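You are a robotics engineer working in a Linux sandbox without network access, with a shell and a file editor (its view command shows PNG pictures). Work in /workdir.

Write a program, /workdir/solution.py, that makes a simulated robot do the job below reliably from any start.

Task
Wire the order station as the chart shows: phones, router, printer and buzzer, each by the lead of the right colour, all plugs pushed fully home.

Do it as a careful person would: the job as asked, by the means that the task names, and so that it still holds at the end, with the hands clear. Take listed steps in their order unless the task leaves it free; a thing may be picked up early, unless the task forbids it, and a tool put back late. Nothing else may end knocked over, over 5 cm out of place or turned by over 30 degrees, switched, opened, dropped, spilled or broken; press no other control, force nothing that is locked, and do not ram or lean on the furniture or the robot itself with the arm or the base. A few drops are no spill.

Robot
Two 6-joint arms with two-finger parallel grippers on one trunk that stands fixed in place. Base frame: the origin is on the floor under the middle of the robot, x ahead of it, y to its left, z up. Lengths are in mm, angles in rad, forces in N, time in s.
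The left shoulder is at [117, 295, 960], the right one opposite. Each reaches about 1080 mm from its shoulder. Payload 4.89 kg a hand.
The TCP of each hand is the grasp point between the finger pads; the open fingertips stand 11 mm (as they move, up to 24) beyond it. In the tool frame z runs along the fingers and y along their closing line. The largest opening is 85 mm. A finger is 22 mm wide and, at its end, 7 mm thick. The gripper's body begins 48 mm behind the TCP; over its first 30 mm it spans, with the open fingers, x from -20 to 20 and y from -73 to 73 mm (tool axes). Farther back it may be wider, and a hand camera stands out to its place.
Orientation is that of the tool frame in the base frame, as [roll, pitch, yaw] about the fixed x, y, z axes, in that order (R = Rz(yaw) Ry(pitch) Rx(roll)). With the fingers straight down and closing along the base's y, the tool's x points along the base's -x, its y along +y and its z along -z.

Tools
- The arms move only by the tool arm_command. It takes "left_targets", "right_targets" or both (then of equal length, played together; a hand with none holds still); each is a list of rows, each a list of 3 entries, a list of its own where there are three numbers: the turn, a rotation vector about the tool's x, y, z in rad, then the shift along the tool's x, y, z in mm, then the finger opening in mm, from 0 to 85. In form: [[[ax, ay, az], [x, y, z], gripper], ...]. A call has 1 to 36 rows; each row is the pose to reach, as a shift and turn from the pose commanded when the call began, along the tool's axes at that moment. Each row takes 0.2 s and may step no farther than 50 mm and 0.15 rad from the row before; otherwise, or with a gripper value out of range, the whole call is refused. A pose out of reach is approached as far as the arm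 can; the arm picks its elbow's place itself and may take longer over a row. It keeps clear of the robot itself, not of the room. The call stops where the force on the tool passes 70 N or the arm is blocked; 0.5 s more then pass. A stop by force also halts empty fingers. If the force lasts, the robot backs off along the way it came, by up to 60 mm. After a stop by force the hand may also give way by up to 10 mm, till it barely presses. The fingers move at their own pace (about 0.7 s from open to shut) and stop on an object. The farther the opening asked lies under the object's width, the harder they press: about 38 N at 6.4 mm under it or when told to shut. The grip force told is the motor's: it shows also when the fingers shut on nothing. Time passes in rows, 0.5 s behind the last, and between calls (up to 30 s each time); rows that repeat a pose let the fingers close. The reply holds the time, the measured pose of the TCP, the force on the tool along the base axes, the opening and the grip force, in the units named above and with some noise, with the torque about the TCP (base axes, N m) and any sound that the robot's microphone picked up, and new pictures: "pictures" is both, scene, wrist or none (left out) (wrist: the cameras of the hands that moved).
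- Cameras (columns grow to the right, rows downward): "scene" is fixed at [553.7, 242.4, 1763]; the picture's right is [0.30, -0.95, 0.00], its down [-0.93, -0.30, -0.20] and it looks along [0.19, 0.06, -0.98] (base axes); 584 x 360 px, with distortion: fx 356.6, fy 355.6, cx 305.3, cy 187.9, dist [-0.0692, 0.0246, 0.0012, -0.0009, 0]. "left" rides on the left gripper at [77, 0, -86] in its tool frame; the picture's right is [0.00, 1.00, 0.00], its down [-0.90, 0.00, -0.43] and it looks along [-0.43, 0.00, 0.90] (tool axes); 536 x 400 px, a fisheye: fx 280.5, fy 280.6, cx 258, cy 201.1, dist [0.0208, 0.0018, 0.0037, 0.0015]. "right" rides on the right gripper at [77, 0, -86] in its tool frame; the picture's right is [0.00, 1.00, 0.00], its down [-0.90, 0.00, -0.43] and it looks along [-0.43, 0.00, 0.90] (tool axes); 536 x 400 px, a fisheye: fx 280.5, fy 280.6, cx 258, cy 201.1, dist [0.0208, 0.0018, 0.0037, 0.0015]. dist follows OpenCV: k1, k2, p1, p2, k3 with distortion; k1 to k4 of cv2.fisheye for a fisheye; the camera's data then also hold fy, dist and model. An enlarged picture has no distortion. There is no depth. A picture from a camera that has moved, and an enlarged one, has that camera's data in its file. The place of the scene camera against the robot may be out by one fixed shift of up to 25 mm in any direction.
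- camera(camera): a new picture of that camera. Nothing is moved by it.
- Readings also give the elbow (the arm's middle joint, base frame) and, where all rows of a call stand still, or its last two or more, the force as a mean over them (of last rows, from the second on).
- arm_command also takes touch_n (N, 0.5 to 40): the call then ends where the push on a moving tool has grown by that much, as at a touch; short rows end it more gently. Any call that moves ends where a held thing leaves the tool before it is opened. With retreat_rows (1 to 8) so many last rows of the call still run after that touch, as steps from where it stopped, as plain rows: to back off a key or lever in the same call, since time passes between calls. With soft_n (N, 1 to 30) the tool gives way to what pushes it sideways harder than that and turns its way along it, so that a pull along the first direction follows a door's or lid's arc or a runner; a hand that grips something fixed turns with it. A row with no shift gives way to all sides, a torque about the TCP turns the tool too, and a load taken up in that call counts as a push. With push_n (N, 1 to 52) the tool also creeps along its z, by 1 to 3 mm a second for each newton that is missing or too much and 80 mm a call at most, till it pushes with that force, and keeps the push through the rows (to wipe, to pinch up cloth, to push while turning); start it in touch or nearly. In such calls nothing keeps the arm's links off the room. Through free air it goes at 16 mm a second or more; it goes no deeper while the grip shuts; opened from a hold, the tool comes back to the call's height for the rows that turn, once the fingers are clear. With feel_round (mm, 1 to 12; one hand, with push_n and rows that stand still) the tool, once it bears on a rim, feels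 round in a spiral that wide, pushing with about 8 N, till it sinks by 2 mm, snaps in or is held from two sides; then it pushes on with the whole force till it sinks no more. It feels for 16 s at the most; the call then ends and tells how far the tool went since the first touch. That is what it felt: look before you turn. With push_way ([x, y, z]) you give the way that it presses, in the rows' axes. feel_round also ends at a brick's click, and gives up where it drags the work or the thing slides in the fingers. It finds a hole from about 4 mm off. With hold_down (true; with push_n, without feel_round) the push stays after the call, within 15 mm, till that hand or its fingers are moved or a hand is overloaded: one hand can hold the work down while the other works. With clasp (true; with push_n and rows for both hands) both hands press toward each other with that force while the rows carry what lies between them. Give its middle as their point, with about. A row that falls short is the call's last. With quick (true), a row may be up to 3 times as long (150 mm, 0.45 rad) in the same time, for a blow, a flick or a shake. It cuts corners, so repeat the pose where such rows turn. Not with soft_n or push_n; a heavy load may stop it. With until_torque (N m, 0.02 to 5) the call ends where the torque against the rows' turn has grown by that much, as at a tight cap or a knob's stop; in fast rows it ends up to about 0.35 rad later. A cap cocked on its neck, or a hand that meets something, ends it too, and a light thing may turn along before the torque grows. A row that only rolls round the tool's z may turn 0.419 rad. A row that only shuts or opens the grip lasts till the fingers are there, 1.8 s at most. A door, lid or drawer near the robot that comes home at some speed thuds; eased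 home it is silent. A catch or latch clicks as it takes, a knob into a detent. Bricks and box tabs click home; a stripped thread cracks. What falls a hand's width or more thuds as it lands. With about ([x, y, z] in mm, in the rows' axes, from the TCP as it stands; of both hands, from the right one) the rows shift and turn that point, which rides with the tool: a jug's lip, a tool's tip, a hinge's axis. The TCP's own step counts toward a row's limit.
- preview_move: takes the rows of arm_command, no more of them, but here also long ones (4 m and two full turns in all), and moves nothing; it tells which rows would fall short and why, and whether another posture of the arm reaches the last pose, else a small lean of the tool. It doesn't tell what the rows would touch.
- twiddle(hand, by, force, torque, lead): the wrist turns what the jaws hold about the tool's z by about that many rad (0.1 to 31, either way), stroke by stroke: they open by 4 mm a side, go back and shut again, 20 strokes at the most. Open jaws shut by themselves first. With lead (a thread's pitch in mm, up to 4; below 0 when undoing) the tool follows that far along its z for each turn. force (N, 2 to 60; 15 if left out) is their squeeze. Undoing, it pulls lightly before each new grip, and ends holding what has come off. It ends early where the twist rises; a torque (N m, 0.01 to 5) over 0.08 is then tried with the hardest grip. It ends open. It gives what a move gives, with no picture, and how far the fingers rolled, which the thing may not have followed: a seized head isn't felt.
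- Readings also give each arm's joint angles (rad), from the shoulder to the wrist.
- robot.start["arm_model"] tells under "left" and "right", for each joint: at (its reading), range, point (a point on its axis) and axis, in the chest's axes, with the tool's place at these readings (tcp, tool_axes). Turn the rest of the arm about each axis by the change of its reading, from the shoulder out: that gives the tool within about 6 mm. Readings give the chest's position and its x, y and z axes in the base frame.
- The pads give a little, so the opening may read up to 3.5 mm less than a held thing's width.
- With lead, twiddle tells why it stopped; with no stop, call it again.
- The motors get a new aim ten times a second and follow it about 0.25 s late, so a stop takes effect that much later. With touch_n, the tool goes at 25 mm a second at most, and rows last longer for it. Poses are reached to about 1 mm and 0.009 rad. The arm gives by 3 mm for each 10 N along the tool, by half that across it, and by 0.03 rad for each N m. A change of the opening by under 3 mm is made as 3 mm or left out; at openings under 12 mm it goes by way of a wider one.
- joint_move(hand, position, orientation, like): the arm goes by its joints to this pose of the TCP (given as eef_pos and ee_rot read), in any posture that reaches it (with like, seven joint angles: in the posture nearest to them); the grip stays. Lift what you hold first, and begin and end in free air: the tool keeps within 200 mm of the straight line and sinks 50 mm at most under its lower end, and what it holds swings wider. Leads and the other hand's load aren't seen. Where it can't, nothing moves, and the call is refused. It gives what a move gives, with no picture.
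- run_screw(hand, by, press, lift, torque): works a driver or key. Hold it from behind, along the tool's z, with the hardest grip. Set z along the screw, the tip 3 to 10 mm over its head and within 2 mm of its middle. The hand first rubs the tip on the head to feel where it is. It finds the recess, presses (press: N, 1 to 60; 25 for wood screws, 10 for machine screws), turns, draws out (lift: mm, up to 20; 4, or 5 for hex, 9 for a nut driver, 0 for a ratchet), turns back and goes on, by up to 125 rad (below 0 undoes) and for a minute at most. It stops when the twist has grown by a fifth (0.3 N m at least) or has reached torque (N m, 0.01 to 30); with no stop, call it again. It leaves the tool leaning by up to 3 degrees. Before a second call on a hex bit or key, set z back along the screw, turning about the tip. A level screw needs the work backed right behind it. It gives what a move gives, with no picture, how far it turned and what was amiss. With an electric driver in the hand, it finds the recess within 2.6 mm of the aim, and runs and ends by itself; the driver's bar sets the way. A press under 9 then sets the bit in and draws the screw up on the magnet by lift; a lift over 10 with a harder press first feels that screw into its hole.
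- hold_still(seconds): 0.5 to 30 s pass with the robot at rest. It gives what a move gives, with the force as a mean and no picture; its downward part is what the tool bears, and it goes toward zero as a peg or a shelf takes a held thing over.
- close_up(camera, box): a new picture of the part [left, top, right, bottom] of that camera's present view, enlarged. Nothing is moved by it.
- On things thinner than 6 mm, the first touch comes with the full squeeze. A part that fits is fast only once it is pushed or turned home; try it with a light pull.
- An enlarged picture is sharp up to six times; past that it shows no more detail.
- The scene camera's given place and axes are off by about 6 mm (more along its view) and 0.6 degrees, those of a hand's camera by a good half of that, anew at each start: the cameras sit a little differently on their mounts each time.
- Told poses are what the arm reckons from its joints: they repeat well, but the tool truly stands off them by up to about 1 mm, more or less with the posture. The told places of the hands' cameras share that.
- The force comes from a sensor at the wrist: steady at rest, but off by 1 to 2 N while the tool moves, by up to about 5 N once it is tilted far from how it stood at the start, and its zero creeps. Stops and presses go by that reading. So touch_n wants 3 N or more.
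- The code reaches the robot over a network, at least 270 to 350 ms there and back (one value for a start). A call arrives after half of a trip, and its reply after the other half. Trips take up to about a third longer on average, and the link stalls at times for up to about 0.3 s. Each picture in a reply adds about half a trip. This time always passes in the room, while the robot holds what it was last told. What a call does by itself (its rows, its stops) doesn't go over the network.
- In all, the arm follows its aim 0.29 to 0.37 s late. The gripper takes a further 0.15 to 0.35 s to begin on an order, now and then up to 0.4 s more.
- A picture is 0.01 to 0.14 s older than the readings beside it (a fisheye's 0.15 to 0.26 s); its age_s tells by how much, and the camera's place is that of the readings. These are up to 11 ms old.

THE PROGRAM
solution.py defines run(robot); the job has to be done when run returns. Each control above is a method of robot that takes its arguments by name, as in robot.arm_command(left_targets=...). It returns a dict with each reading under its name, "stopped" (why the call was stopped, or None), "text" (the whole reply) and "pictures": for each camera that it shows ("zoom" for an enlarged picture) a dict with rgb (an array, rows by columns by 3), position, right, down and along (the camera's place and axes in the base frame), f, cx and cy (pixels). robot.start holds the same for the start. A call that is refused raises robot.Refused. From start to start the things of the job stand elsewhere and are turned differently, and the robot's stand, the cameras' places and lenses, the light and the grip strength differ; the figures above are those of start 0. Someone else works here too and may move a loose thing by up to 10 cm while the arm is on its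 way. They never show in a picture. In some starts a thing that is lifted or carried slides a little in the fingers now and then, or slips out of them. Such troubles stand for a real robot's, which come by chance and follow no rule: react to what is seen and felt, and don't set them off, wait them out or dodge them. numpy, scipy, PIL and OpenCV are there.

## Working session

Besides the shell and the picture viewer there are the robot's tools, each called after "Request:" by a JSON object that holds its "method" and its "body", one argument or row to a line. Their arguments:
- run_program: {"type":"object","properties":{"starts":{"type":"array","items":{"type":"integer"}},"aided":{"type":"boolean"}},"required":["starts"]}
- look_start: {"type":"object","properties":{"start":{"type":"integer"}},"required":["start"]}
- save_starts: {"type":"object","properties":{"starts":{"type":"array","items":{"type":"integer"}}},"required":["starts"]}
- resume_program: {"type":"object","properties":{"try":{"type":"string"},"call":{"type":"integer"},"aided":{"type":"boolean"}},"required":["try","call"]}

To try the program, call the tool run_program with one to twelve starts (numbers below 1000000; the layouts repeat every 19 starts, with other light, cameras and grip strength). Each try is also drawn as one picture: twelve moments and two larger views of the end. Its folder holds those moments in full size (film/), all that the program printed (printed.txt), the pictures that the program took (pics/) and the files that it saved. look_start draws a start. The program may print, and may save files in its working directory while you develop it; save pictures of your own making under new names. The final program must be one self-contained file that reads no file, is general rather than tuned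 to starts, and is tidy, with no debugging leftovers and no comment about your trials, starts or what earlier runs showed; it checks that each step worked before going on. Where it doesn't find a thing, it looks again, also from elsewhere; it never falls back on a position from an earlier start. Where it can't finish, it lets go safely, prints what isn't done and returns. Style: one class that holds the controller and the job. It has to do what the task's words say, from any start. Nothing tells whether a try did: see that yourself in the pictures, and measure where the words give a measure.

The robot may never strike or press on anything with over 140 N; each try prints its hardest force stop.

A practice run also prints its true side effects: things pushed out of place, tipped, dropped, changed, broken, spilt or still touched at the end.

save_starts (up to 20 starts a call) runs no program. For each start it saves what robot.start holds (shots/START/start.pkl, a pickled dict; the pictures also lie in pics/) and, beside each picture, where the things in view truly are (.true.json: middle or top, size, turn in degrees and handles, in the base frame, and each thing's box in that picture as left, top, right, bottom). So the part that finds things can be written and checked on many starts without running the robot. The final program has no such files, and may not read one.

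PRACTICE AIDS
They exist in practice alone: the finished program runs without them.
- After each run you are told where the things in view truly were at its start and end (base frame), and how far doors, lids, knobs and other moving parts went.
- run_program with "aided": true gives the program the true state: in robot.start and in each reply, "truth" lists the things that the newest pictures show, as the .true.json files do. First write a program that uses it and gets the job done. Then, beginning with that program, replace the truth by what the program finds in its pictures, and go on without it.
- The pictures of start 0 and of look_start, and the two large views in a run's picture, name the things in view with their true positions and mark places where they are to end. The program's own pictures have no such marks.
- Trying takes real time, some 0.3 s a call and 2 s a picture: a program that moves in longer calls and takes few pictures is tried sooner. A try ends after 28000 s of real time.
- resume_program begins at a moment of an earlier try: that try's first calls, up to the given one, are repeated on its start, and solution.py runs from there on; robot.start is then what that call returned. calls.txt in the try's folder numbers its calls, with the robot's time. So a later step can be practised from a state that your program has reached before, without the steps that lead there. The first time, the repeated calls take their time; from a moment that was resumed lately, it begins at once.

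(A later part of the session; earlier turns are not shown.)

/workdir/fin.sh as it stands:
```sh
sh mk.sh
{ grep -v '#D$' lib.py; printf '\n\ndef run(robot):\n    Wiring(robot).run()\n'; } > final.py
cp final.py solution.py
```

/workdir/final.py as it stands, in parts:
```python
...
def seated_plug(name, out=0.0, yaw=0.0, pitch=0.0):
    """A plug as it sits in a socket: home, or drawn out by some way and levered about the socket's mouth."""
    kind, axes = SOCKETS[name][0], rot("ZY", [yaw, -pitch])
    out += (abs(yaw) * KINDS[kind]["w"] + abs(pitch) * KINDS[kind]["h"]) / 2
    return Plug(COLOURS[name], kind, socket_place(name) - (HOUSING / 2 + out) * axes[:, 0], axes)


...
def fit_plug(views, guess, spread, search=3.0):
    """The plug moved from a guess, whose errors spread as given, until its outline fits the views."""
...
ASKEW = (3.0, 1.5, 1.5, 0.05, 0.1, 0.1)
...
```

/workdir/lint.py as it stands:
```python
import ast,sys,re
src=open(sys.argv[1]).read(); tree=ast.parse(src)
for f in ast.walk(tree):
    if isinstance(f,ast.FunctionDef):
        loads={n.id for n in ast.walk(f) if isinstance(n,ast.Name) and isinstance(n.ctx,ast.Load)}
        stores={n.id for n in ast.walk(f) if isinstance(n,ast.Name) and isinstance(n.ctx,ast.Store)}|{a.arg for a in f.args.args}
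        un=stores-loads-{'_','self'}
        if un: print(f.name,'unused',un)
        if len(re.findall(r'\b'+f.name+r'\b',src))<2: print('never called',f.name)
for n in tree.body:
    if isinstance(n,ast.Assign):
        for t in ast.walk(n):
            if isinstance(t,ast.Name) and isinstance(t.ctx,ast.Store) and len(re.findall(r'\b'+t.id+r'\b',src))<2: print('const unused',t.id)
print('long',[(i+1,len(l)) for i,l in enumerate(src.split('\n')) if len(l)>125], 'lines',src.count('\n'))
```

```bash
cd /workdir && sed -n 560,1040p final.py
```

```text
def pose_of(place, axes):
    """The pose of fingertips at a place, with the given tool axes."""
    return np.r_[place, Rotation.from_matrix(axes @ UPRIGHT).as_euler("ZXY") * [1, 1, -1]]


def back_off(pose, distance):
    """A pose drawn back along the fingers."""
    return pose - np.r_[distance * tool_axes(pose)[:, 2], 0, 0, 0]


def in_hand(plug, pose):
    """A plug of the station's frame as the hand at a pose has it."""
    axes = tool_axes(pose)
    return replace(plug, place=(plug.place - pose[:3]) @ axes, axes=axes.T @ plug.axes)


def in_room(held, pose):
    """A held plug in the station's frame, with the hand at a pose."""
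    axes = tool_axes(pose)
    return replace(held, place=pose[:3] + axes @ held.place, axes=axes @ held.axes)


def holding(held, tip, yaw=0.0, roll=0.0):
    """The pose that brings a held plug's tip to a place, level and pointing along yaw."""
    axes = rot("ZX", [yaw, roll]) @ held.axes.T
    return pose_of(tip - axes @ held.tip, axes)


def squared(held):
    """A held plug as the shut pads set it: midway between them, in line with them and rolled halfway flat."""
    along = held.axes[:, 0] * [1, 0, 1] / np.hypot(held.axes[0, 0], held.axes[2, 0])
    across = held.axes[:, 1] + [0, np.sign(held.axes[1, 1]), 0]
    across -= along * (across @ along)
    across /= np.linalg.norm(across)
    return replace(held, place=held.place * [1, 0, 1], axes=np.stack([along, across, np.cross(along, across)], 1))


@dataclass
class Grasp:
    """A way to take a plug: the fingers come down at landing, slide along the plug and shut at pose."""
    cost: float
    hand: str
    pose: np.ndarray
    landing: np.ndarray
    opening: float


class Wiring:
    """Moves the hands, looks with their cameras and wires the station."""

    def __init__(self, robot):
        self.robot = robot
        self.reply = robot.start
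        self.hands = ("left", "right")
        self.aim = {hand: self.reading(hand) for hand in self.hands}
        self.opening = {hand: 85.0 for hand in self.hands}
        self.station = {}
        self.mount_error = {hand: np.zeros(6) for hand in self.hands}
        self.lens, self.arm = {}, {}
        for hand in self.hands:
            place, axes = self.reading(hand)
            view = view_of(robot.start["pictures"][hand])
            self.lens[hand] = dict(view, position=(view["position"] - place) @ axes, axes=view["axes"] @ axes)
            self.arm[hand] = self.arm_measures(robot.start, hand)
        self.hand = None          # the hand at work; the other one is parked
        self.surveyed = set()     # the hands that know the station's exact place
        self.seated = set()       # the sockets that hold their plugs
        self.unsettled = []       # of these, the ones whose plugs were last seen askew or short of home
        self.loose = []           # the loose plugs, as they were seen last
        self.popped = False       # whether a plug was heard to come out since the last review
        self.missed = 0           # how many tries in a row failed to take a plug
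        self.failed = []          # poses at which a grasp did not work
        self.moved = dict.fromkeys(CHART, 0)   # for each colour, how often a plug was moved aside

    # ---- Frames and reach

    @staticmethod
    def arm_measures(start, hand):
        """The arm's base point, its sideways offset and the lengths of its links."""
        model = start["arm_model"][hand]
        point, across = np.array(model["point"]), np.array(model["axis"][1])
        flat = point - np.outer(point @ across, across)
        tool = np.array(model["axis"][6])
        wrist = point[6] + tool * ((point[5] - point[6]) @ tool)
        return dict(base=start["chest position"] + point[0] @ np.array(start["chest axes"]),
                    offset=(wrist - point[0]) @ across, tool=np.linalg.norm(wrist - model["tcp"]),
                    wrist=np.linalg.norm(wrist - point[5]),
                    span=np.linalg.norm(flat[3] - flat[1]) + np.linalg.norm(flat[4] - flat[3]))

    def reading(self, hand):
        """The measured place and axes of the TCP in the base frame."""
        return np.array(self.reply[hand + "_eef_pos"], float), rot("xyz", self.reply[hand + "_ee_rot"])

    def to_base(self, hand, pose):
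        station = self.station[hand]
        turn, axes = rot("z", station[3]), tool_axes(pose)
        return station[:3] + turn @ (pose[:3] - FINGERTIP * axes[:, 2]), turn @ axes

    def to_pose(self, hand, place, axes):
        station = self.station[hand]
        turn = rot("z", -station[3])
        return pose_of(turn @ (place + FINGERTIP * axes[:, 2] - station[:3]), turn @ axes)

    def pose(self):
        return self.to_pose(self.hand, *self.reading(self.hand))

    def force(self):
        return rot("z", -self.station[self.hand][3]) @ self.reply[self.hand + "_force"]

    def gap(self):
        return self.reply[self.hand + "_opening"]

    def posture(self, hand, pose):
        """How much reach the arm has to spare at a pose, and the way the arm then points."""
        arm = self.arm[hand]
        place, axes = self.to_base(hand, pose)
        wrist = place - arm["tool"] * axes[:, 2] - arm["base"]
        way = np.arctan2(wrist[1], wrist[0]) - np.arcsin(np.clip(arm["offset"] / np.hypot(*wrist[:2]), -1, 1))
        link = np.cross(axes[:, 2], heading(way + np.pi / 2))
        wrist = wrist - arm["wrist"] * link / np.linalg.norm(link)
        distance = np.hypot(wrist @ heading(way), wrist[2])
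        return min(arm["span"] - distance, distance - 150), way - self.station[hand][3]

    def spare_reach(self, hand, pose):
        spare, way = self.posture(hand, pose)
        return spare if abs(wrap(pose[3] - way)) < 2.85 else -100.0

    def obstacles(self):
        """The devices, the surrounds and the seated plugs as boxes."""
        return DEVICES + SURROUNDS + [(socket_place(name) - [HOUSING + BOOT, 8.5, 6], socket_place(name) + [0, 8.5, 6])
                                      for name in self.seated]

    def room(self, pose, points):
        """How far the hand's points stay from all obstacles at a pose."""
        return clearance(pose[:3] + points @ tool_axes(pose).T, self.obstacles())

    # ---- Moving

    def send(self, targets, **options):
        """Plays TCP targets of the base frame as the rows of one call; tells why it stopped, if it did."""
        hand = self.hand
        place, axes = self.aim[hand]
        rows = [[Rotation.from_matrix(axes.T @ turn).as_rotvec().tolist(), ((to - place) @ axes).tolist(),
                 float(self.opening[hand])] for to, turn in targets]
        self.reply = self.robot.arm_command(**{hand + "_targets": rows}, **options)
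        still = len(rows) > 2 and np.allclose(targets[-3][0], targets[-1][0]) and np.allclose(targets[-3][1], targets[-1][1])
        settled = still and np.linalg.norm(self.reply[hand + "_force"]) < 4
        fell_short = self.reply["stopped"] or "commanded pose" in self.reply["text"]
        self.popped |= "pop" in self.reply["text"]
        self.aim[hand] = self.reading(hand) if fell_short or settled else targets[-1]
        return self.reply["stopped"]

    def steps(self, poses, stride):
        """Poses in small steps from the hand's aim through the given ones, within the wrist's range."""
        path = [self.to_pose(self.hand, *self.aim[self.hand])] + [np.array(pose, float) for pose in poses]
        for pose in path:
            way = self.posture(self.hand, pose)[1]
            pose[3] = way + wrap(pose[3] - way)
        out = []
        for a, b in zip(path, path[1:]):
            turn = np.linalg.norm((b - a)[3:])
            count = max(1, int(np.ceil(max((np.linalg.norm((b - a)[:3]) + FINGERTIP * turn) / stride, turn / 0.13))))
            out += [a + (b - a) * k / count for k in range(1, count + 1)]
        return out

    def move(self, *poses, stride=45.0, opening=None, rest=0, **options):
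        """Moves through poses, then rests for some rows; tells why it stopped, if it did."""
        if opening is not None:
            self.opening[self.hand] = opening
        path = self.steps(poses, stride) if poses else [self.to_pose(self.hand, *self.aim[self.hand])]
        path += [path[-1]] * rest
        for part in np.array_split(path, -(-len(path) // (22 if np.ptp(np.array(path)[:, 3]) > 2.6 else 36))):
            stopped = self.send([self.to_base(self.hand, pose) for pose in part], **options)
            if stopped:
                return stopped
        return None

    def travel(self, goal, opening=None, stride=45.0, rest=1):
        """Goes to a pose by a way that stays over the leads and clear of the devices."""
        here, routes = self.pose(), []
        points = hand_points(max(self.gap(), opening or 0))
        for back, height in ((0, 60), (-90, 60), (-120, 90), (-120, 150), (-150, 230)):
            over = [np.r_[min(pose[0], back or pose[0]), pose[1], max(pose[2], height), pose[3:]] for pose in (here, goal)]
            route = [np.r_[here[:2], over[0][2:]], *over, np.r_[goal[:2], over[1][2:]], goal]
            route = [b for a, b in zip([here] + route, route) if abs(a - b).max() > 0.01] or [goal]
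            routes.append((min(self.room(pose, points) for pose in self.steps(route, 20)), route))
            if routes[-1][0] > min(10, self.room(here, points) - 0.5, self.room(goal, points) - 0.5):
                break
        return self.move(*max(routes, key=lambda route: route[0])[1], stride=stride, opening=opening, rest=rest)

    def park(self):
        """Takes the hand up and back, between its own shoulder and the counter."""
        yaw = self.station[self.hand][3]
        place = self.arm[self.hand]["base"] + 390 * heading(yaw) + [0, 0, 150]
        home = self.to_pose(self.hand, place, rot("z", yaw) @ UPRIGHT)
        if np.linalg.norm(self.pose()[:3] - home[:3]) > 20:
            self.travel(home, rest=0)

    def workers(self):
        """The hands that have some of the station on their own side, the one at work first."""
        def inward(hand):
            side = np.sign(self.arm[hand]["base"][1])
            return min(-side * self.to_base(hand, np.r_[socket_place(name), 0, 0, 0])[0][1] for name in SOCKETS)

        return sorted((hand for hand in self.hands if inward(hand) < 150), key=lambda hand: hand != self.hand)

    def use(self, hand):
        """Makes a hand the one at work; False if it has yet to survey the station and fails to."""
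        if hand != self.hand:
            self.hand = self.hands[1 - self.hands.index(hand)]
            self.park()
            self.hand = hand
        return hand in self.surveyed or self.survey()

    # ---- Looking

    @staticmethod
    def corrected(view, mount_error, station):
        """A view of the base frame with its camera's mount corrected, in the station's frame."""
        turn = rot("z", station[3])
        position = view["position"] + mount_error[:3] @ view["axes"]
        axes = Rotation.from_rotvec(mount_error[3:]).as_matrix().T @ view["axes"]
        return dict(view, position=(position - station[:3]) @ turn, axes=axes @ turn, raw=view)

    def look(self, middle, radius):
        """An enlarged picture of what lies within radius of a point."""
        hand, lens = self.hand, self.lens[self.hand]
        place, axes = self.reading(hand)
        camera = dict(lens, position=place + axes @ lens["position"], axes=lens["axes"] @ axes.T)
        camera = self.corrected(camera, self.mount_error[hand], self.station[hand])
        rows, columns = camera["rgb"].shape[:2]
        half = camera["f"] * np.arctan(radius / np.linalg.norm(middle - camera["position"]))
        centre = np.clip(project(camera, middle), half / 2, [columns - half / 2, rows - half / 2])
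        box = np.clip([*(centre - half), *(centre + half)], 0, [columns, rows] * 2)
        picture = self.robot.close_up(camera=hand, box=[int(round(v)) for v in box])["pictures"]["zoom"]
        view = self.corrected(view_of(picture), self.mount_error[hand], self.station[hand])
        view.update(pose=self.pose(), opening=self.gap(), paints=paints(view["rgb"]))
        return dict(view, fingers=hand_mask(view))

    def vantage(self, hand, target, distance, ways, margin=12.0):
        """The first pose that is free and within reach, of those that look at a target in the given ways.

        A way is the yaw along which the camera looks, the slope by which it looks down, and the hand's tilt.
        """
        points = hand_points(85)
        for (yaw, slope, tilt), extra in itertools.product(ways, (0, 20, 40, 70)):
            pose = np.array([0, 0, 0, yaw, 0, tilt], float)
            camera = target + (distance + extra) * (np.array([0, 0, np.sin(slope)]) - np.cos(slope) * heading(yaw))
            pose[:3] = camera - tool_axes(pose) @ (self.lens[hand]["position"] - [0, 0, FINGERTIP])
            if self.spare_reach(hand, pose) > 12 and self.room(pose, points) > margin and pose[2] > 30:
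                return pose
        return None

    def from_above(self, hand, target, distance, slope=1.5):
        """A pose to look down on a target from, as steeply as the arm's reach allows."""
        way = self.posture(hand, np.r_[target, 0, 0, 0])[1]
        return self.vantage(hand, target, distance, [(yaw, slope - lean, lean + 1.5 - slope)
                                                     for lean in (0, 0.15, 0.3, 0.45) for yaw in (0, way)])

    def fit_station(self, record):
        """Fits the station's place and the camera's mount to what the hand has seen and felt; gives the misfit."""
        hand = self.hand

        def misses(x):
            out = [(x[:4] - record["rough"]) / [15, 15, 15, 0.02], x[4:] / [3, 3, 3, 0.005, 0.005, 0.005],
                   (x[2] - np.array(record["counter"])) / 0.05]
            for raw, name, pixel in record["holes"]:
                view = self.corrected(raw, x[4:], x[:4])
                scale = np.linalg.norm(socket_place(name) - view["position"]) / view["f"]
                out.append((project(view, socket_place(name)) - pixel) * scale / 0.3)
            return np.concatenate(out)

        fit = least_squares(misses, np.r_[self.station[hand], self.mount_error[hand]], loss="soft_l1",
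                            x_scale=[1, 1, 1, .002, 1, 1, 1, .005, .005, .005])
        self.station[hand], self.mount_error[hand] = fit.x[:4], fit.x[4:]
        return 0.3 * np.sqrt(np.mean(fit.fun[10:] ** 2)) if record["holes"] else np.inf

    def feel_counter(self, near):
        """Touches a bare spot of the counter near a place; gives a list of the heights felt, in the base frame."""
        pose = self.from_above(self.hand, near, 350, 1.33)
        if pose is None:
            return []
        self.travel(pose, rest=2)
        spot = free_spots(self.look(near, 165), near, 90)[0]
        self.travel(np.r_[spot[:2], 14, 0, 0, 0], opening=20, rest=2)
        touched = self.move(np.r_[spot[:2], -6, 0, 0, 0], stride=1.0, touch_n=4)
        height = self.pose()[2]
        self.move(self.pose() + 60 * UP)
        return [self.station[self.hand][2] + height] if touched and height < 3.5 else []

    def survey(self):
        """Finds the station's exact place from its sockets and the counter's height by touch; False if it can't."""
        hand, row = self.hand, list(SOCKETS)
        search = 10 if self.surveyed else 30
        record = dict(rough=self.station[hand].copy(), holes=[], counter=[])
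        spare = [self.spare_reach(hand, np.r_[socket_place(name) - [70, 0, 0], 0, 0, 0.25]) for name in row]
        first = next((i for i in (3, 6, 8) if min(spare[i:i + 2]) > 30), 9)
        group, pair = row[first:first + (4 if first == 3 else 3)], row[first:first + 2]
        within = [name for name, reach in zip(row, spare) if reach > 0] or pair
        sights = [(group, 260, (0, 0.7, 0.25), search), (group, 230, (0.7, 0.65, 0.25), search * 0.8),
                  (pair, 170, (-0.7, 0.55, 0.2), 7), (pair, 160, (0, 0.35, 0.5), 4), (pair, 170, (0, 0.8, -0.1), 4),
                  (within[:1], 190, (0, 0.55, 0.3), 6), (within[-1:], 190, (0, 0.55, 0.3), 6)]
        for count, (names, distance, way, search) in enumerate(sights):
            middle = np.mean([socket_place(name) for name in names], 0)
            pose = self.vantage(hand, middle, distance, [way, (way[0] / 2, way[1], way[2] + 0.15)], min(search + 8, 29))
            if pose is not None:
                self.travel(pose, opening=85, rest=2)
                view = self.look(middle, abs(socket_place(names[0]) - middle)[1] + search + 14)
                record["holes"] += [(view["raw"], *hole) for hole in sight_holes(view, names, search).items()]
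            error = self.fit_station(record)
            if error > 0.8 or len(record["holes"]) < min(2 * count + 2, 8):
                self.station[hand], self.mount_error[hand] = record["rough"], np.zeros(6)
                return False
        record["counter"] = self.feel_counter(np.array([-110, SOCKETS[pair[0]][1], 0.0]))
        self.fit_station(record)
        if not self.surveyed:
            self.station = {other: self.station[hand].copy() for other in self.hands}
        self.surveyed.add(hand)
        return True

    # ---- Finding plugs

    def open_ends(self, colour):
        """The sockets that still wait for a plug of a lead."""
        return [name for name in CHART[colour] if name not in self.seated]

    def open_kinds(self, colour):
        return sorted({SOCKETS[name][0] for name in self.open_ends(colour)})

    def overview(self, y, x=-105.0):
        """Looks over a stretch of the counter and notes the loose plugs on it; gives the view and these plugs."""
        middle = np.array([x, y, 0.0])
        hand = next((hand for hand in self.workers() if self.from_above(hand, middle, 360, 1.31) is not None), None)
        if hand is None or not self.use(hand):
            return None, []
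        self.travel(self.from_above(hand, middle, 360, 1.31), opening=85, rest=2)
        view, plugs = self.look(middle, 165), []
        for colour, ends in CHART.items():
            kinds = self.open_kinds(colour)
            for spot, yaw in spot_plugs(view, colour, middle, 175) if kinds else ():
                if not any(np.hypot(*(spot - socket_place(name)[:2] - [4, 0])) < 22 for name in ends if name in self.seated):
                    plugs.append(read_plug([view], colour, kinds, spot, yaw))
        plugs = [plug for plug in plugs if plug.fit > 0.42]
        self.loose = plugs + [old for old in self.loose if abs(old.place - middle).max() > 140
                              and all(np.linalg.norm(old.place - plug.place) > 12 for plug in plugs)]
        return view, plugs

    def find(self, colour, shift):
        """The loose plugs of a lead, each with the view that shows it; shift moves the search along the row."""
        ends = self.open_ends(colour)
        known = [plug.place[1] for plug in self.loose if plug.colour == colour and plug.fit > 0.52]
        near = np.clip(np.mean(known or [SOCKETS[name][1] for name in ends]) + shift, -400, 440)
        places = sorted(np.unique(np.clip(np.arange(-4, 5) * 220 + near, -400, 440)), key=lambda y: abs(y - near - 1))
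        found = []
        for place in [(y,) for y in places] + [(440, 40)]:
            view, plugs = self.overview(*place)
            found += [(plug, view) for plug in plugs if plug.colour == colour
                      and all(np.linalg.norm(plug.place - other.place) > 12 for other, _ in found)]
            if sum(plug.fit > 0.52 for plug, _ in found) >= len(ends):
                break
        return sorted(found, key=lambda item: -item[0].fit)[:len(ends)]

    def inspect(self, rough, view):
        """A plug's place from a close look down on it, or None if it isn't there; and the views that show it."""
        pose = self.from_above(self.hand, rough.place, 215)
        if pose is None:
            return rough, [view]
        self.travel(pose, rest=2)
        close = self.look(rough.place, 58)
        plug = read_plug([close], rough.colour, self.open_kinds(rough.colour), rough.place[:2], rough.angles[0])
        return plug if plug.fit > 0.45 else None, [close, view]

    # ---- Taking a plug and laying it down

    def grasp_options(self, plug, views, exact):
        """Ways to take a plug, with no regard to the devices; exact asks for those fit for plugging it in."""
        (width, height), (yaw, roll, pitch) = plug.size, plug.angles
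        crowded = crowding(views, plug)
        turns = (0,) if exact else (0, np.pi)
        tilts = (0.2, 0.32, 0.08, 0.45, 0.55) if exact else (0.0, 0.2, -0.2, 0.45, -0.45, 0.65)
        shifts = (-3, -7, 0) if exact else (0, -8, 7, 13, -14)
        for play in (5.0, 3.0):
            points = hand_points(width + 2 * play)
            ways = []
            for turn, tilt, lean in itertools.product(turns, tilts, (0, 0.12, -0.12, 0.22, -0.22)):
                angles = [yaw + turn, lean + np.cos(turn) * np.clip(roll, -0.25, 0.25), tilt + np.cos(turn) * pitch]
                axes = tool_axes([0, 0, 0, *angles])
                cost = 3 * abs(lean) + 2 * abs(tilt - tilts[0]) + 0.3 * bool(turn) + (5 - play) / 5
                ways.append((cost, angles, axes[:, 2] / -axes[2, 2], (points @ axes[2]).min(), abs(lean) * width / 2))
            for shift, raised in itertools.product(shifts, (0, 3.2)):
                middle = plug.place + shift * plug.axes[:, 0]
                landings = sorted((25 * crowded(shift + slide, play, raised) + abs(shift - shifts[0]) / 12 + bool(slide)
                                   * (0.3 + abs(slide - 8) / 40 + 6 * crowded(shift, play, raised, 12)), slide)
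                                  for slide in (0, 10, 20, 30, -12, -24))
                for (cost, angles, down, lowest, higher), (extra, slide) in itertools.product(ways, landings[:3]):
                    tips = max(middle[2] - height / 2 + 2.0, 0.3 + raised - lowest)
                    covered = height / 2 + middle[2] - tips - higher
                    if covered >= (3.7 if exact else 3.2):
                        pose = np.r_[middle + down * (middle[2] - tips), angles]
                        yield Grasp(cost + extra + max(7 - covered, 0) / 3, self.hand, pose,
                                    pose + np.r_[slide * heading(yaw), 0, 0, 0], width + 2 * play)

    def best_grasp(self, plug, views, name=None, hands=None):
        """The best way to take a plug, with a name for that socket; None if there is none."""
        best, points, blocked = None, {}, set()
        for grasp in sorted(self.grasp_options(plug, views, name is not None), key=lambda grasp: grasp.cost):
            if best and grasp.cost >= best.cost:
                break
            if grasp.opening not in points:
                points[grasp.opening] = hand_points(grasp.opening)
            key = (grasp.opening, *grasp.pose)
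            if key in blocked or self.room(grasp.pose, points[grasp.opening]) < 2.0:
                blocked.add(key)
                continue
            poses = [back_off(pose, distance) for pose in (grasp.pose, grasp.landing) for distance in (0, 20, 46)]
            room = min(self.room(pose, points[grasp.opening]) for pose in poses)
            if name:
                home = holding(squared(in_hand(plug, grasp.pose)), socket_place(name) + [KINDS[plug.kind]["pin"][0], 0, 0])
                room = min(room, self.room(home, points[grasp.opening]) + 1.5)
                poses.append(home + [12, 0, 0, 0, 0, 0])
            tried = sum(abs(old - grasp.landing)[:3].max() < 4 and abs(wrap(old - grasp.landing)[3:]).max() < 0.15
                        for old in self.failed)
            for hand in (hands or self.workers()) if room >= 2.0 else ():
                spare = min(self.spare_reach(hand, pose) for pose in poses)
                cost = grasp.cost + max(6 - room, 0) / 5 + max(30 - spare, 0) / 25 + 1.5 * tried + 1.5 * (hand != self.hand)
                if spare > 8 and (best is None or cost < best.cost):
                    best = replace(grasp, cost=cost, hand=hand)
        return best

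    def take(self, plug, views, grasp, name=None):
        """Grips a plug and lifts it; gives it as the hand has it, or None with the hand open and clear."""
        if not self.use(grasp.hand):
            return None
        self.travel(back_off(grasp.landing, 46), opening=grasp.opening, rest=2)
        close = self.look(plug.place, 34)
        plug = place_lying(close, plug)
        grasp = self.best_grasp(plug, views + [close], name, [self.hand]) if plug.fit > 0.4 else None
        if grasp is None:
            self.failed.append(self.pose() + np.r_[46 * tool_axes(self.pose())[:, 2], 0, 0, 0])
            return None
        self.move(back_off(grasp.landing, 46), opening=grasp.opening, stride=15)
        before = self.force()
        stopped = self.move(grasp.landing, grasp.pose, stride=5, rest=1, touch_n=7)
        short = self.pose() - grasp.pose
        if stopped and short[2] < 2.5:
            stopped = self.move(self.pose() + UP, grasp.pose + (short[2] + 1) * UP, stride=5, rest=1, touch_n=7)
        if not stopped:
            self.move(opening=0, rest=1)
            if abs(self.gap() - plug.size[1]) < min(0.8, abs(self.gap() - plug.size[0])):
                plug = replace(plug, on_side=not plug.on_side)   # the gap tells best which side is up
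            held = squared(in_hand(plug, self.pose()))
            jammed = np.linalg.norm(self.force() - before) > 10   # a cable is caught under a finger
            if not jammed and -2.0 < self.gap() - plug.size[0] < 1.4 + 3 * abs(grasp.pose[4]):
                self.move(back_off(self.pose(), 40), stride=12)
                if self.has(held):
                    self.loose = [old for old in self.loose if np.linalg.norm(old.place - plug.place) > 12]
                    return held
            self.move(opening=grasp.opening, rest=1)
        self.failed.append(grasp.landing)
        self.move(back_off(self.pose(), 50), stride=15)
        return None

    def has(self, held):
        return self.gap() > held.size[0] - 2.5

    def lay_down(self, held, spots, yaw=None):
        """Puts a held plug flat on the first of the spots that the hand can get at, and draws the hand away."""
        roll = 0.9 * (-1) ** (self.moved[held.colour] // 2) * held.on_side   # far enough for it to tip over
        yaw = np.clip(in_room(held, self.pose()).angles[0] if yaw is None else yaw, -2.1, 2.1)
        points = hand_points(held.size[0] + 8)
        for spot, turned in itertools.product(spots[:200:5], (yaw, yaw / 2, 0)):
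            tip = np.r_[spot[:2], held.size[1] / 2] + heading(turned) * np.linalg.norm(held.tip - held.place)
            pose = holding(held, tip, turned, roll)
            pose[2] = max(pose[2] + 0.5, 1.0 - (points @ tool_axes(pose)[2]).min())
            if self.room(pose, points) > 6 and self.spare_reach(self.hand, pose) > 20:
                break
        else:
            pose = self.pose() - max(in_room(held, self.pose()).place[2] - held.size[1], 0) * UP
        self.travel(back_off(pose, 45), stride=25, rest=0)
        if self.has(held):
            self.move(pose, stride=5, rest=1, touch_n=5)
```

```bash
cd /workdir && sed -n 1040,1535p final.py
```

```text
            self.move(pose, stride=5, rest=1, touch_n=5)
        self.loose.append(in_room(held, self.pose()))
        self.let_go(held.size[0])

    def set_down(self):
        """Lowers whatever the shut fingers hold onto the counter, unless a socket has it, and lets go."""
        if self.hand is None or self.opening[self.hand] > 0:
            return
        x, y, z = self.pose()[:3]
        if z > (SOCKET_HEIGHT + 20 if x > -HOUSING else 15):
            self.travel(np.array([-120, y, 60, 0, 0, 0.2]), stride=25)
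            self.move(self.pose() - 56 * UP, stride=5, touch_n=5)
        self.let_go(self.gap())

    def let_go(self, width):
        """Opens the fingers round a thing of that width and draws them away."""
        self.move(opening=width + 8, rest=1)
        self.move(back_off(self.pose(), 45), stride=15)

    # ---- Getting a plug out of an awkward place

    def free_hand(self, poses, points, margin):
        """The first hand that can take all these poses with the given points clear of the devices, or None."""
        if all(self.room(pose, points) > margin for pose in poses):
            return next((hand for hand in self.workers() if min(self.spare_reach(hand, pose) for pose in poses) > 10), None)
        return None

    def lift_aside(self, plug, views, spots, yaw=None):
        """Picks a plug up in any way and lays it flat on one of the spots; False if it can't be gripped."""
        grasp = self.best_grasp(plug, views)
        held = grasp and self.take(plug, views, grasp)
        if held:
            self.lay_down(held, spots, yaw)
        return bool(grasp)

    def handy(self, plug, spots):
        """Those of the spots at which a hand could take the plug as it is turned now."""
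        points = hand_points(plug.size[0] + 10)
        return (spot for spot in spots if self.free_hand([np.r_[spot[:2], 3, plug.angles[0], 0, 0.2]], points, 8))

    def reach_down(self, pose, way):
        """Brings the shut fingertips over a pose from which they can go along a way; False if no hand can."""
        poses = [back_off(pose, 45), back_off(pose, 20)] + [pose + k * way for k in np.linspace(0, 1, 6)]
        hand = self.free_hand(poses, hand_points(0), 1.5)
        if hand is None or not self.use(hand):
            return False
        self.travel(back_off(pose, 45), opening=0, rest=0)
        self.move(back_off(pose, 10), stride=8, rest=1)
        return True

    def push_aside(self, plug, views, spots):
        """Pushes a plug sideways to one of the spots with the shut fingertips; False if they can't get beside it."""
        ahead, left = heading(plug.angles[0]), heading(plug.angles[0] + np.pi / 2)
        across = (spots - plug.place) @ left / np.linalg.norm(spots - plug.place, axis=1)
        for side in dict.fromkeys(np.sign(across[abs(across) > 0.8])):
            normal = -side * left
            for goal in itertools.islice(self.handy(plug, spots[side * across > 0.8][:120]), 1):
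                for tilt, shift in itertools.product((0.05, 0.25, 0.4) if normal[0] > -0.3 else (0.05,), (-4, -11, 4)):
                    play = 3 + 8 * tilt * max(normal[0], 0)
                    start = plug.place + shift * ahead + normal * (plug.size[0] / 2 + abs(normal) @ [11, 7.5, 0] + play)
                    pose = np.r_[start[:2], CABLE + 0.4 + 11 * np.sin(tilt), 0, 0, tilt]
                    way = np.r_[goal - plug.place - (play + 5) * normal, 0, 0, 0]   # the lead springs back a little
                    if self.reach_down(pose, way):
                        self.move(pose, stride=2, rest=1, touch_n=4)
                        self.move(self.pose() + way + UP * bool(self.reply["stopped"]), stride=4, rest=1, touch_n=7)
                        self.move(self.pose() + np.r_[3 * normal, 0, 0, 0], back_off(self.pose(), 45), stride=15)
                        return True
        return False

    def slide_aside(self, plug, views, spots):
        """Slides a plug toward one of the spots under the shut fingertips; False if they can't get at it."""
        if self.moved[plug.colour] > 1:   # across the plug the fingers slip off more easily than along it
            ways = spots - plug.place
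            spots = spots[abs(ways @ heading(plug.angles[0])) > 0.7 * np.linalg.norm(ways, axis=1)]
        depth = min(plug.size[0] / max(abs(np.sin(plug.angles[0])), 0.1), HOUSING)
        for goal in itertools.islice(self.handy(plug, spots[:400]), 1):
            way = np.r_[goal - plug.place, 0, 0, 0] * min(1.3, 40 / np.linalg.norm(goal - plug.place))
            for shift, tilt in ((6, 0.1), (6, 0.25), (0, 0.1), (0, 0.25), (6, 0.4), (0, 0.4),
                                (-7, 0.15), (-7, 0.3), (-11, 0.3)):
                top = plug.size[1] / 2 + min(11, shift + depth / 2) * np.tan(tilt)
                pose = np.r_[plug.place + [shift, 0, top], 0, 0, tilt]
                if self.reach_down(pose, way):
                    touched = self.move(pose - 4 * UP, stride=1, touch_n=3)
                    if touched:
                        self.move(rest=3, push_n=5)
                        self.move(self.pose() + way, stride=1.3, rest=1, push_n=5)   # any faster, and the fingers slip off
                    self.move(back_off(self.pose(), 45), stride=15)
                    return True
        return False

    def take_cable(self, plug, view):
        """Grips a plug's cable at the nearest clear place; gives the way and the length from there to the plug, or None."""
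        points, options = hand_points(18), []
        beside = grid(np.arange(-12, 13, 3), (-16, -12, -8, 8, 12, 16), CABLE / 2).reshape(1, -1, 3)
        for i, (x, y, yaw) in list(enumerate(trace(view, plug)))[3:]:
            taken = sample(view["paints"], project(view, [x, y, 0] + beside @ rot("z", yaw).T), OTHER, smooth=False) != TABLE
            for turn, tilt in itertools.product((0, np.pi), (0, 0.15)):
                pose = np.array([x, y, 0.4 + 11 * tilt, yaw + turn, 0, tilt])
                tried = sum(np.linalg.norm((old - pose)[:2]) < 12 for old in self.failed)
                cost = i / 10 + 30 * taken.mean() + 4 * tilt + 0.2 * abs(wrap(pose[3])) + 3 * tried
                options.append((cost, pose, yaw + np.pi, 5 * i + BOOT + HOUSING / 2))
        for cost, pose, yaw, length in sorted(options, key=lambda option: option[0]):
            hand = cost < 10 and self.free_hand([back_off(pose, d) for d in (0, 20, 46)], points, 3)
            if hand and self.use(hand):
                break
        else:
            return None
        self.travel(back_off(pose, 46), opening=18, rest=2)
        sideways = np.arange(-12, 12.5)
        lines = grid(np.arange(-10, 11), sideways, CABLE / 2)[:, :, 0].transpose(1, 0, 2)
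        lines = lines @ rot("z", pose[3]).T + [*pose[:2], 0]
        share = np.convolve(paint_along(self.look(pose[:3], 30), plug.colour, lines), np.ones(5) / 5, "same")
        pose[:3] += sideways[(share - abs(sideways) / 100).argmax()] * heading(pose[3] + np.pi / 2)
        if share.max() > 0.25 and self.room(pose, points) > 1.5:
            self.move(back_off(pose, 46), stride=15)
            if self.move(pose, stride=4, rest=1, touch_n=5):
                self.move(self.pose() + 0.5 * UP)
            self.move(opening=0, rest=1)
            if 0.6 < self.gap() < CABLE + 2.5:
                return yaw, length
        self.failed.append(pose)
        self.let_go(10)
        return None

    def tug_aside(self, plug, views, spots):
        """Lifts a plug by its cable and lays it along the row on one of the spots; False if the cable can't be gripped."""
        grip = self.take_cable(plug, views[-1])
        if grip is None:
            return False
        (yaw, length), here = grip, self.pose()
        side, (x, y, _) = np.copysign(1, np.sin(yaw)), next((spot for spot in spots if spot[0] < -90), (-120, here[1], 0))
        angles, height = [here[3] + wrap(side * np.pi / 2 - yaw), 0, 0], length + 20
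        low = np.r_[x, np.clip(y - side * length, -420, 460), 7, angles]
        for pose in (back_off(here, 15), np.r_[min(here[0], x), here[1], height, here[3:]],
                     np.r_[x, y - side * 0.5 * length, height, angles], low):
            if self.spare_reach(self.hand, pose) > 10 and self.room(pose, hand_points(18)) > 1.5:
                self.move(pose, stride=5, touch_n=5)
        self.let_go(10)
        return True

    def ease(self, plug, views, keep_off=(0, 0)):
        """Moves a plug to a handier place, outside a stretch of the row; False if there is no way to."""
        spots = better_spots(views[-1], plug)
        spots = spots[(spots[:, 1] < keep_off[0]) | (spots[:, 1] > keep_off[1])]
        means = [self.slide_aside, self.push_aside, self.slide_aside, self.lift_aside, self.tug_aside]
        if plug.on_side:
            means = [self.lift_aside, self.push_aside, self.lift_aside, self.tug_aside, self.slide_aside]
        first = self.moved[plug.colour] % len(means)
        self.moved[plug.colour] += 1
        return any(mean(plug, views, spots) for mean in dict.fromkeys(means[first:] + means[:first]))

    # ---- Plugging in

    def must_cross(self, colour, y, to):
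        """Whether a plug has to pass over other, wired leads on its way to the right."""
        return any(to < SOCKETS[name][1] < y for name in self.seated if name not in CHART[colour])

    def swing(self, held, start, end, yaw=0.0):
        """Raises a held plug high over a place in the row, which draws its lead from under others, and down at another."""
        goal = holding(held, np.array([-65, end, SOCKET_HEIGHT + 68]))
        for height, y in itertools.product((370, 320, 260, 200), (min(start, 440), min(start, 300))):
            top = np.r_[-95, y, height, goal[3:] + [yaw, 0, 0]]
            if self.spare_reach(self.hand, top) > 15:
                span = 0.65 * (y - goal[1])
                over = np.r_[-95, y - span, np.sqrt(max(height ** 2 - span ** 2, 130 ** 2)), top[3:]]
                self.move(back_off(self.pose(), 60 * (self.pose()[2] < 100)), top, over, goal, stride=30)
                return

    def hoist(self, held, name):
        """Hoists a held plug till its whole lead hangs, and lays the other end down to the left of a socket."""
        y, points = SOCKETS[name][1], hand_points(held.size[0])
        tops = [np.r_[-100, min(y + 350, 430) - less, height, yaw, 0, tilt] for height in (540, 490, 440)
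                for less in (0, 60) for yaw in (-1.3, -0.8, -0.3) for tilt in (0.3, 0.7, 1.1)]
        top = next((top for top in tops if self.spare_reach(self.hand, top) > 15 and self.room(top, points) > 28), None)
        if top is not None:
            self.move(self.pose() + [-20, 0, 70, 0, 0, 0], top, stride=20, rest=10)
            self.swing(held, top[1] - 110, min(y, top[1] - 340), -1.2)

    def check_grip(self, held):
        """A held plug as the camera now shows it; None where it has gone."""
        if not self.has(held):
            return None
        guess = in_room(held, self.pose())
        view = self.look(guess.place - 3 * guess.axes[:, 0], 32)
        plug = fit_plug([view], guess, (2, 1, 0.6, 0.12, 0.03, 0.008))
        if plug.fit < 0.5:
            plug = max(plug, fit_plug([view], guess, (5, 1, 3, 0.15, 0.2, 0.008), 7.0), key=lambda plug: plug.fit)
        return in_hand(plug, self.pose()) if plug.fit > 0.25 else held

    def press(self, held, aim, force):
        """Pushes a held plug along a socket's axis with a force; gives how deep its tip went and if it clicked."""
        stopped = self.move(holding(held, aim + [KINDS[held.kind]["pin"][0] + 14, 0, 0]), stride=1.5, touch_n=force)
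        clicked = "snap" in self.reply["text"]
        if not stopped:
            self.move(self.pose(), rest=1)
        return in_room(held, self.pose()).tip[0], clicked

    def plug_in(self, held, name):
        """Pushes a held plug home in a socket and lets go; False if it slips, or won't go in and is laid down."""
        hole, length = socket_place(name), KINDS[held.kind]["pin"][0]
        if self.has(held):
            self.travel(holding(held, hole + [-65, 0, 18]), stride=25, rest=2)
        held = self.check_grip(held)
        if held is None:
            return False
        self.move(holding(held, hole + [-35, 0, 0]), holding(held, hole + [-19, 0, 0]), stride=12, rest=2)
        hole = find_holes(self.look(hole, 16), [name], 3, 0.5)[0].get(name, hole)
        offsets = [(0, 0), (0, -1.3), (0, 1.3), (1.2, 0), (-1.2, 0)]
        for count in range(len(offsets)):
            aim = hole + [0, *offsets[count]]
            self.move(holding(held, aim - [3, 0, 0]), stride=8, rest=2)
            depth, clicked = self.press(held, aim, 24)
            if clicked and self.has(held):
                depth, _ = self.press(held, aim, 16)
                if depth > length - 3:
                    self.let_go(held.size[0])
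                    self.seated.add(name)
                    self.moved[held.colour] = 0
                    return True
            if count == 0 and 0.9 < abs(depth - 0.7) < 5:
                # The front stopped the tip off its reckoned place: the plug sits elsewhere along the line of sight.
                offsets.insert(1, (0, np.clip(0.7 - depth, -3.5, 3.5)))
            self.move(holding(held, aim - [22, 0, 0]), stride=4, rest=2)
            held = self.check_grip(held)
            if held is None:
                return False
        wish = np.array([-120, hole[1], 0])
        self.move(holding(held, hole + [-60, 0, 10]), holding(held, hole + [-50, 0, 110]), stride=25, rest=2)
        self.lay_down(held, free_spots(self.look(wish, 110), wish, 50))
        return False

    def take_seated(self, name):
        """Grips a plug as it sits in its socket; gives it as the hand has it, or None with the hand open and clear."""
        def grip_pose(plug):
            return np.r_[plug.place - plug.axes @ [5, 0, plug.size[1] / 2 - 1], 0, 0, 0.25 + max(plug.angles[2], 0)]

        home, views = seated_plug(name), []
        hand = next((hand for hand in self.workers() if self.spare_reach(hand, grip_pose(home)) > 5), None)
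        if hand is None or not self.use(hand):
            return None
        for pose in (self.from_above(hand, home.place, 215), back_off(grip_pose(home), 45)):
            if pose is not None:
                self.travel(pose, opening=50, rest=2)
                views.append(self.look(home.place, 40))
        fits = [fit_plug(views, seated_plug(name, *way), ASKEW) for way in itertools.product((0, 5), (0, -0.3, 0.3), (0, 0.3))]
        plug = max(fits + [replace(home, fit=0.3)], key=lambda plug: plug.fit)
        pose = grip_pose(plug)
        self.move(back_off(pose, 45), opening=plug.size[0] + 11 + 14 * abs(plug.angles[0]), stride=15, rest=2)
        in_line = np.r_[pose[0], home.place[1], pose[2:]]   # on the way there a finger turns the plug straight
        if not self.move(pose, in_line, stride=4, rest=1, touch_n=7):
            self.move(opening=0, rest=1)
            held = squared(in_hand(plug, self.pose()))
            if self.has(held):
                return held
        self.let_go(plug.size[0])
        return None

    def unplug(self, held, name):
        """Draws a held plug out of its socket; False, with the hand open and clear, if it won't come."""
        stopped = self.move(self.pose() - [30, 0, 0, 0, 0, 0], stride=2, touch_n=35)
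        if stopped or not self.has(held):
            self.let_go(held.size[0])
            return False
        self.seated.discard(name)
        self.popped = False
        return True

    def push_again(self, name):
        """Sets a plug straight in its socket and pushes it home; plugs it in anew if it won't go."""
        held, hole = self.take_seated(name), socket_place(name)
        if held is None:
            return
        self.move(holding(held, hole + [in_room(held, self.pose()).tip[0] - 1, 0, 0]), stride=1.5, rest=1)
        self.press(held, hole, 24)
        if self.press(held, hole, 16)[0] > KINDS[held.kind]["pin"][0] - 2:
            self.let_go(held.size[0])
        elif self.unplug(held, name):
            self.plug_in(held, name)

    def lay_anew(self, colour):
        """Unplugs a half wired lead, hoists it, lays its other end on the open counter and plugs it in again."""
        name = next((name for name in CHART[colour] if name in self.seated), None)
        held = name and self.take_seated(name)
        if not held or not self.unplug(held, name):
            return False
        self.hoist(held, name)
        self.plug_in(held, name)
        return True

    # ---- The job

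    def socket_for(self, plug):
        return next(name for name in self.open_ends(plug.colour) if SOCKETS[name][0] == plug.kind)

    def next_ends(self, colour, found):
        """The loose plugs of a lead with their views and sockets, in the order that leaves the lead uncrossed."""
        ends = self.open_ends(colour)
        if len(found) < 2:
            return [(plug, view, self.socket_for(plug)) for plug, view in found]
        (a, _), (b, _) = found
        if len(self.open_kinds(colour)) == 2:
            fits = [[read_plug([view], colour, [SOCKETS[name][0]], plug.place[:2], plug.angles[0]).fit for name in ends]
                    for plug, view in found]
            swap = fits[0][1] + fits[1][0] > fits[0][0] + fits[1][1]
        else:
            swap = np.cross(a.axes[:, 0] + b.axes[:, 0], a.place - b.place)[2] + 0.2 * (a.place - b.place)[1] > 0
        right, left = found[::-1] if swap else found
        pairs = [(*right, ends[0]), (*left, ends[1])]
        return pairs[::-1] if SOCKETS[ends[1]][1] > right[0].place[1] + 40 else pairs

    def clear_before(self, name, colour):
        """Moves another lead's plug from under a socket; False if none is in the way that can be moved."""
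        y = SOCKETS[name][1]

        def in_the_way(plugs):
            return [plug for plug in plugs if plug.colour != colour and self.moved[plug.colour] < 4
                    and plug.place[0] > -72 and abs(plug.place[1] - y) < 34]

        if in_the_way(self.loose):
            view, plugs = self.overview(y + 40)
            for rough in in_the_way(plugs):
                plug, views = self.inspect(rough, view)
                if plug and self.ease(plug, views, (y - 45, y + 45)):
                    return True
        return False

    def secure(self, rough, view, y):
        """Draws a lead's other plug away along the row where the slack could pull it off the counter."""
        if rough.place[0] > -170 or rough.place[1] > y + 310 or self.moved[rough.colour] > 1:
            return False
        plug, views = self.inspect(rough, view)
        return bool(plug) and self.ease(plug, views, (-np.inf, min(y + 335, plug.place[1] + 80)))

    def work_on(self, rough, view, name, others, woven=False):
        """Plugs one end in, or else makes that easier; False if neither works.  A woven lead is carried low."""
        colour, y = rough.colour, SOCKETS[name][1]
        if self.clear_before(name, colour) or \
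                self.must_cross(colour, rough.place[1], y) and any(self.secure(*other, y) for other in others):
            return True
        plug, views = self.inspect(rough, view)
        if plug is None:
            return False
        if plug.kind != SOCKETS[name][0]:   # the close look tells the kinds apart better
            name = self.socket_for(plug)
            y = SOCKETS[name][1]
        grasp = None if plug.on_side else self.best_grasp(plug, views, name)
        if (grasp is None or grasp.cost > 2.5 + self.moved[colour] or self.missed > 1) and self.ease(plug, views):
            self.missed = 0
            return True
        held = grasp and self.take(plug, views, grasp, name)
        self.missed = 0 if held else self.missed + bool(grasp)
        if held and held.on_side:
            self.moved[colour] += 1
            self.lay_down(held, better_spots(view, plug))
        elif held:
            ends = [SOCKETS[end][1] for end in CHART[colour] if end in self.seated] + [other.place[1] for other, _ in others]
            if self.must_cross(colour, plug.place[1], y) and not woven:
                self.swing(held, (ends + [plug.place[1]])[0] + 20, y)
            return self.plug_in(held, name)
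        return bool(grasp)

    def wire(self, colour):
        """Works on one lead until both its ends are in or it makes no headway."""
        idle = 0
        for _ in range(14):
            if self.popped:
                self.review()
            if not self.open_ends(colour) or idle > 2:
                return
            found = self.find(colour, 70 * (idle % 2))
            if not any(self.work_on(plug, view, name, [other for other in found if other[0] is not plug])
                       for plug, view, name in self.next_ends(colour, found)):
                idle += 1
            if (idle == 2 or self.moved[colour] > 5) and self.lay_anew(colour):
                idle = 0

    def look_over(self, pair):
        """A view of two leads that lie side by side, and their loose ends, each with its socket and the other lead."""
        known = [plug.place[1] for plug in self.loose if plug.colour in pair]
        view, plugs = self.overview(np.clip(max(known, default=330) - 130, 0, 330))
        ends = []
        for colour, rival in (pair, pair[::-1]):
            found = sorted(((plug, view) for plug in plugs if plug.colour == colour), key=lambda item: -item[0].fit)
            ends += [(plug, name, rival) for plug, _, name in self.next_ends(colour, found[:len(self.open_ends(colour))])]
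        return view, ends

    def lying_under(self, pair):
        """Those of two leads across which the other one lies."""
        if not all(self.open_ends(colour) for colour in pair):
            return set()
        view, ends = self.look_over(pair)
        return {plug.colour for plug, _, rival in ends if covered_length(view, plug, rival) > 60}

    def lift_over(self, rough, view, start, end):
        """Lifts a plug with its cable over a cable that runs from start to end, and lays it along that; False if it can't."""
        plug, views = self.inspect(rough, view)
        if plug is None:
            return False
        yaw, spots = np.arctan2(*(end - start)[::-1]), better_spots(view, plug)
        across = heading(yaw + np.pi / 2)[:2]
        beyond = (spots[:, :2] - start) @ across * np.sign((start - plug.place[:2]) @ across) > 18
        return beyond.any() and self.lift_aside(plug, views, spots[beyond], yaw)

    def unweave(self, pair):
        """Plugs in the right ends of two leads that are wound round each other, each once its cable lies on top."""
        for count in range(8):
            if self.seated.issuperset(CHART[colour][0] for colour in pair):
                return
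            view, ends = self.look_over(pair)
            rights, lefts = [], []
            for plug, name, rival in ends:
                leg = follow(view, plug, rival)
                away = np.linalg.norm(leg - plug.place[:2], axis=1)
                if name == CHART[plug.colour][0]:
                    rights.append((away.max(), leg[away.argmax()], plug, name))
                else:
                    lefts.append((plug, leg))
            if not rights:
                return
            rights.sort(key=lambda right: right[0])
            covers = [(other, view, end, plug.place[:2]) for _, end, plug, _ in rights for other, leg in lefts
                      if other.colour != plug.colour and np.linalg.norm(leg - end, axis=1).min() < 7]
            length, _, plug, name = rights[-1]
            if not (length < 160 and count < 3 and any(self.lift_over(*cover) for cover in covers)):
                self.work_on(plug, view, name, [], woven=True)

    def review(self):
        """Looks at all plugs that were pushed in; drops the missing from the list and notes those not quite home."""
        seen, self.popped = {}, False
        for y in (-270, -30, 240):
            view, _ = self.overview(y)
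            for name in self.seated if view else ():
                if abs(SOCKETS[name][1] - y) < 125:
                    seen[name] = max((fit_plug([view], seated_plug(name, *way), SEATED, 4.0)
                                      for way in ((0, 0), (7, 0), (0, -0.3), (0, 0.3))), key=lambda plug: plug.fit)
        self.seated -= {name for name, plug in seen.items() if plug.fit < 0.2}
        offsets = {name: (seen[name].place - seated_plug(name).place)[:2] for name in self.seated if name in seen}
        usual = np.median([np.zeros(2), *offsets.values()], 0)
        self.unsettled = sorted(name for name, (x, y) in offsets.items() if x < usual[0] - 2.4 or abs(y - usual[1]) > 2.0)

    def begin(self):
        """Finds the station and surveys it, looking again from the hand's new place if need be."""
        views = [view_of(picture) for picture in self.robot.start["pictures"].values()]
        for _ in range(3):
            place = locate_station(views)
            self.station = {hand: place.copy() for hand in self.hands}
            charger = np.r_[socket_place("charger 2"), 0, 0, 0.25]
            if self.use(max(self.workers(), key=lambda hand: self.spare_reach(hand, charger))):
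                for y in (300, 20):
                    self.overview(y)
                return True
            self.travel(np.array([-200.0, 0, 300, 0, 0, 0]), rest=2)
            views = [view_of(self.robot.camera(camera=name)["pictures"][name]) for name in ("scene", self.hand)]
        return False

    def go_round(self):
        """Pushes home what is unsettled, wires what is loose and looks it all over; True if the job is then done."""
        for name in self.unsettled:
            self.push_again(name)
        for colour in SHORT_RUNS:
            self.wire(colour)
        under = self.lying_under(LONG_RUNS)
        if len(under) == 2:
            self.unweave(LONG_RUNS)
            under = self.lying_under(LONG_RUNS)
        for colour in sorted(LONG_RUNS, key=lambda colour: colour in under):
            self.wire(colour)
        self.review()
        return not self.unfinished() and not self.popped

    def unfinished(self):
        """The sockets without a plug fully home."""
        return [name for name in SOCKETS if name not in self.seated or name in self.unsettled]

    def run(self):
        """Does the job, in several rounds if need be, takes the hand clear and says what is left undone."""
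        for _ in range(4):
            try:
                if not (self.surveyed or self.begin()) or self.go_round():
                    break
            except (self.robot.Refused, LookupError, ValueError) as error:
                print(f"A step was broken off: {error}")
                self.set_down()
        if self.hand:
            self.park()
        left = self.unfinished()
        print("Not done: no plug is fully home in " + ", ".join(left) if left else "All twelve plugs are home.")


def run(robot):
    Wiring(robot).run()
```

```bash
cd /workdir && cp -r src src_v6 && python3 - <<'E'
p='src/f_job.py'
s=open(p).read()
a="""        fits = [fit_plug(views, seated_plug(name, *way), ASKEW) for way in itertools.product((0, 5), (0, -0.3, 0.3), (0, 0.3))]
"""
b="""        ways = itertools.product((0, 5), (0, -0.3, 0.3), (0, 0.3))
        fits = [fit_plug(views, seated_plug(name, *way), ASKEW) for way in ways]
"""
assert s.count(a)==1
s=s.replace(a,b)
a='''"""Lifts a plug with its cable over a cable that runs from start to end, and lays it along that; False if it can't."""'''
b='''"""Lifts a plug over a cable that runs from start to end, and lays it along that; False if it can't."""'''
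assert s.count(a)==1
s=s.replace(a,b)
open(p,'w').write(s)
E
sh fin.sh; python3 lint.py final.py; grep -n "note(\|#D\|open(\|imwrite\|truth\|print(\|start [0-9]\|trial\|layout" solution.py; python3 -c "import solution; print(solution.run)"; cmp solution.py final.py && echo same; sed -n 292,304p solution.py
```

```text
never called __init__
push_aside unused {'views'}
slide_aside unused {'views'}
long [] lines 1531
1522:                print(f"A step was broken off: {error}")
1527:        print("Not done: no plug is fully home in " + ", ".join(left) if left else "All twelve plugs are home.")
<function run at 0x7f26e3f359e0>
same
        return self.place + self.axes[:, 0] * (HOUSING / 2 + KINDS[self.kind]["pin"][0])

    def shifted(self, by):
        """The plug shifted along and turned about its own axes."""
        return replace(self, place=self.place + self.axes @ by[:3],
                       axes=self.axes @ Rotation.from_rotvec(by[3:]).as_matrix())

    def parts(self):
        """Points that span the housing, the boot, the pin and the start of the cable, in the plug's axes."""
        def rod(*ends):
            turn = np.arange(16) * np.pi / 8
            return np.array([(x, r * np.cos(a), r * np.sin(a)) for x, r in ends for a in turn])
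```

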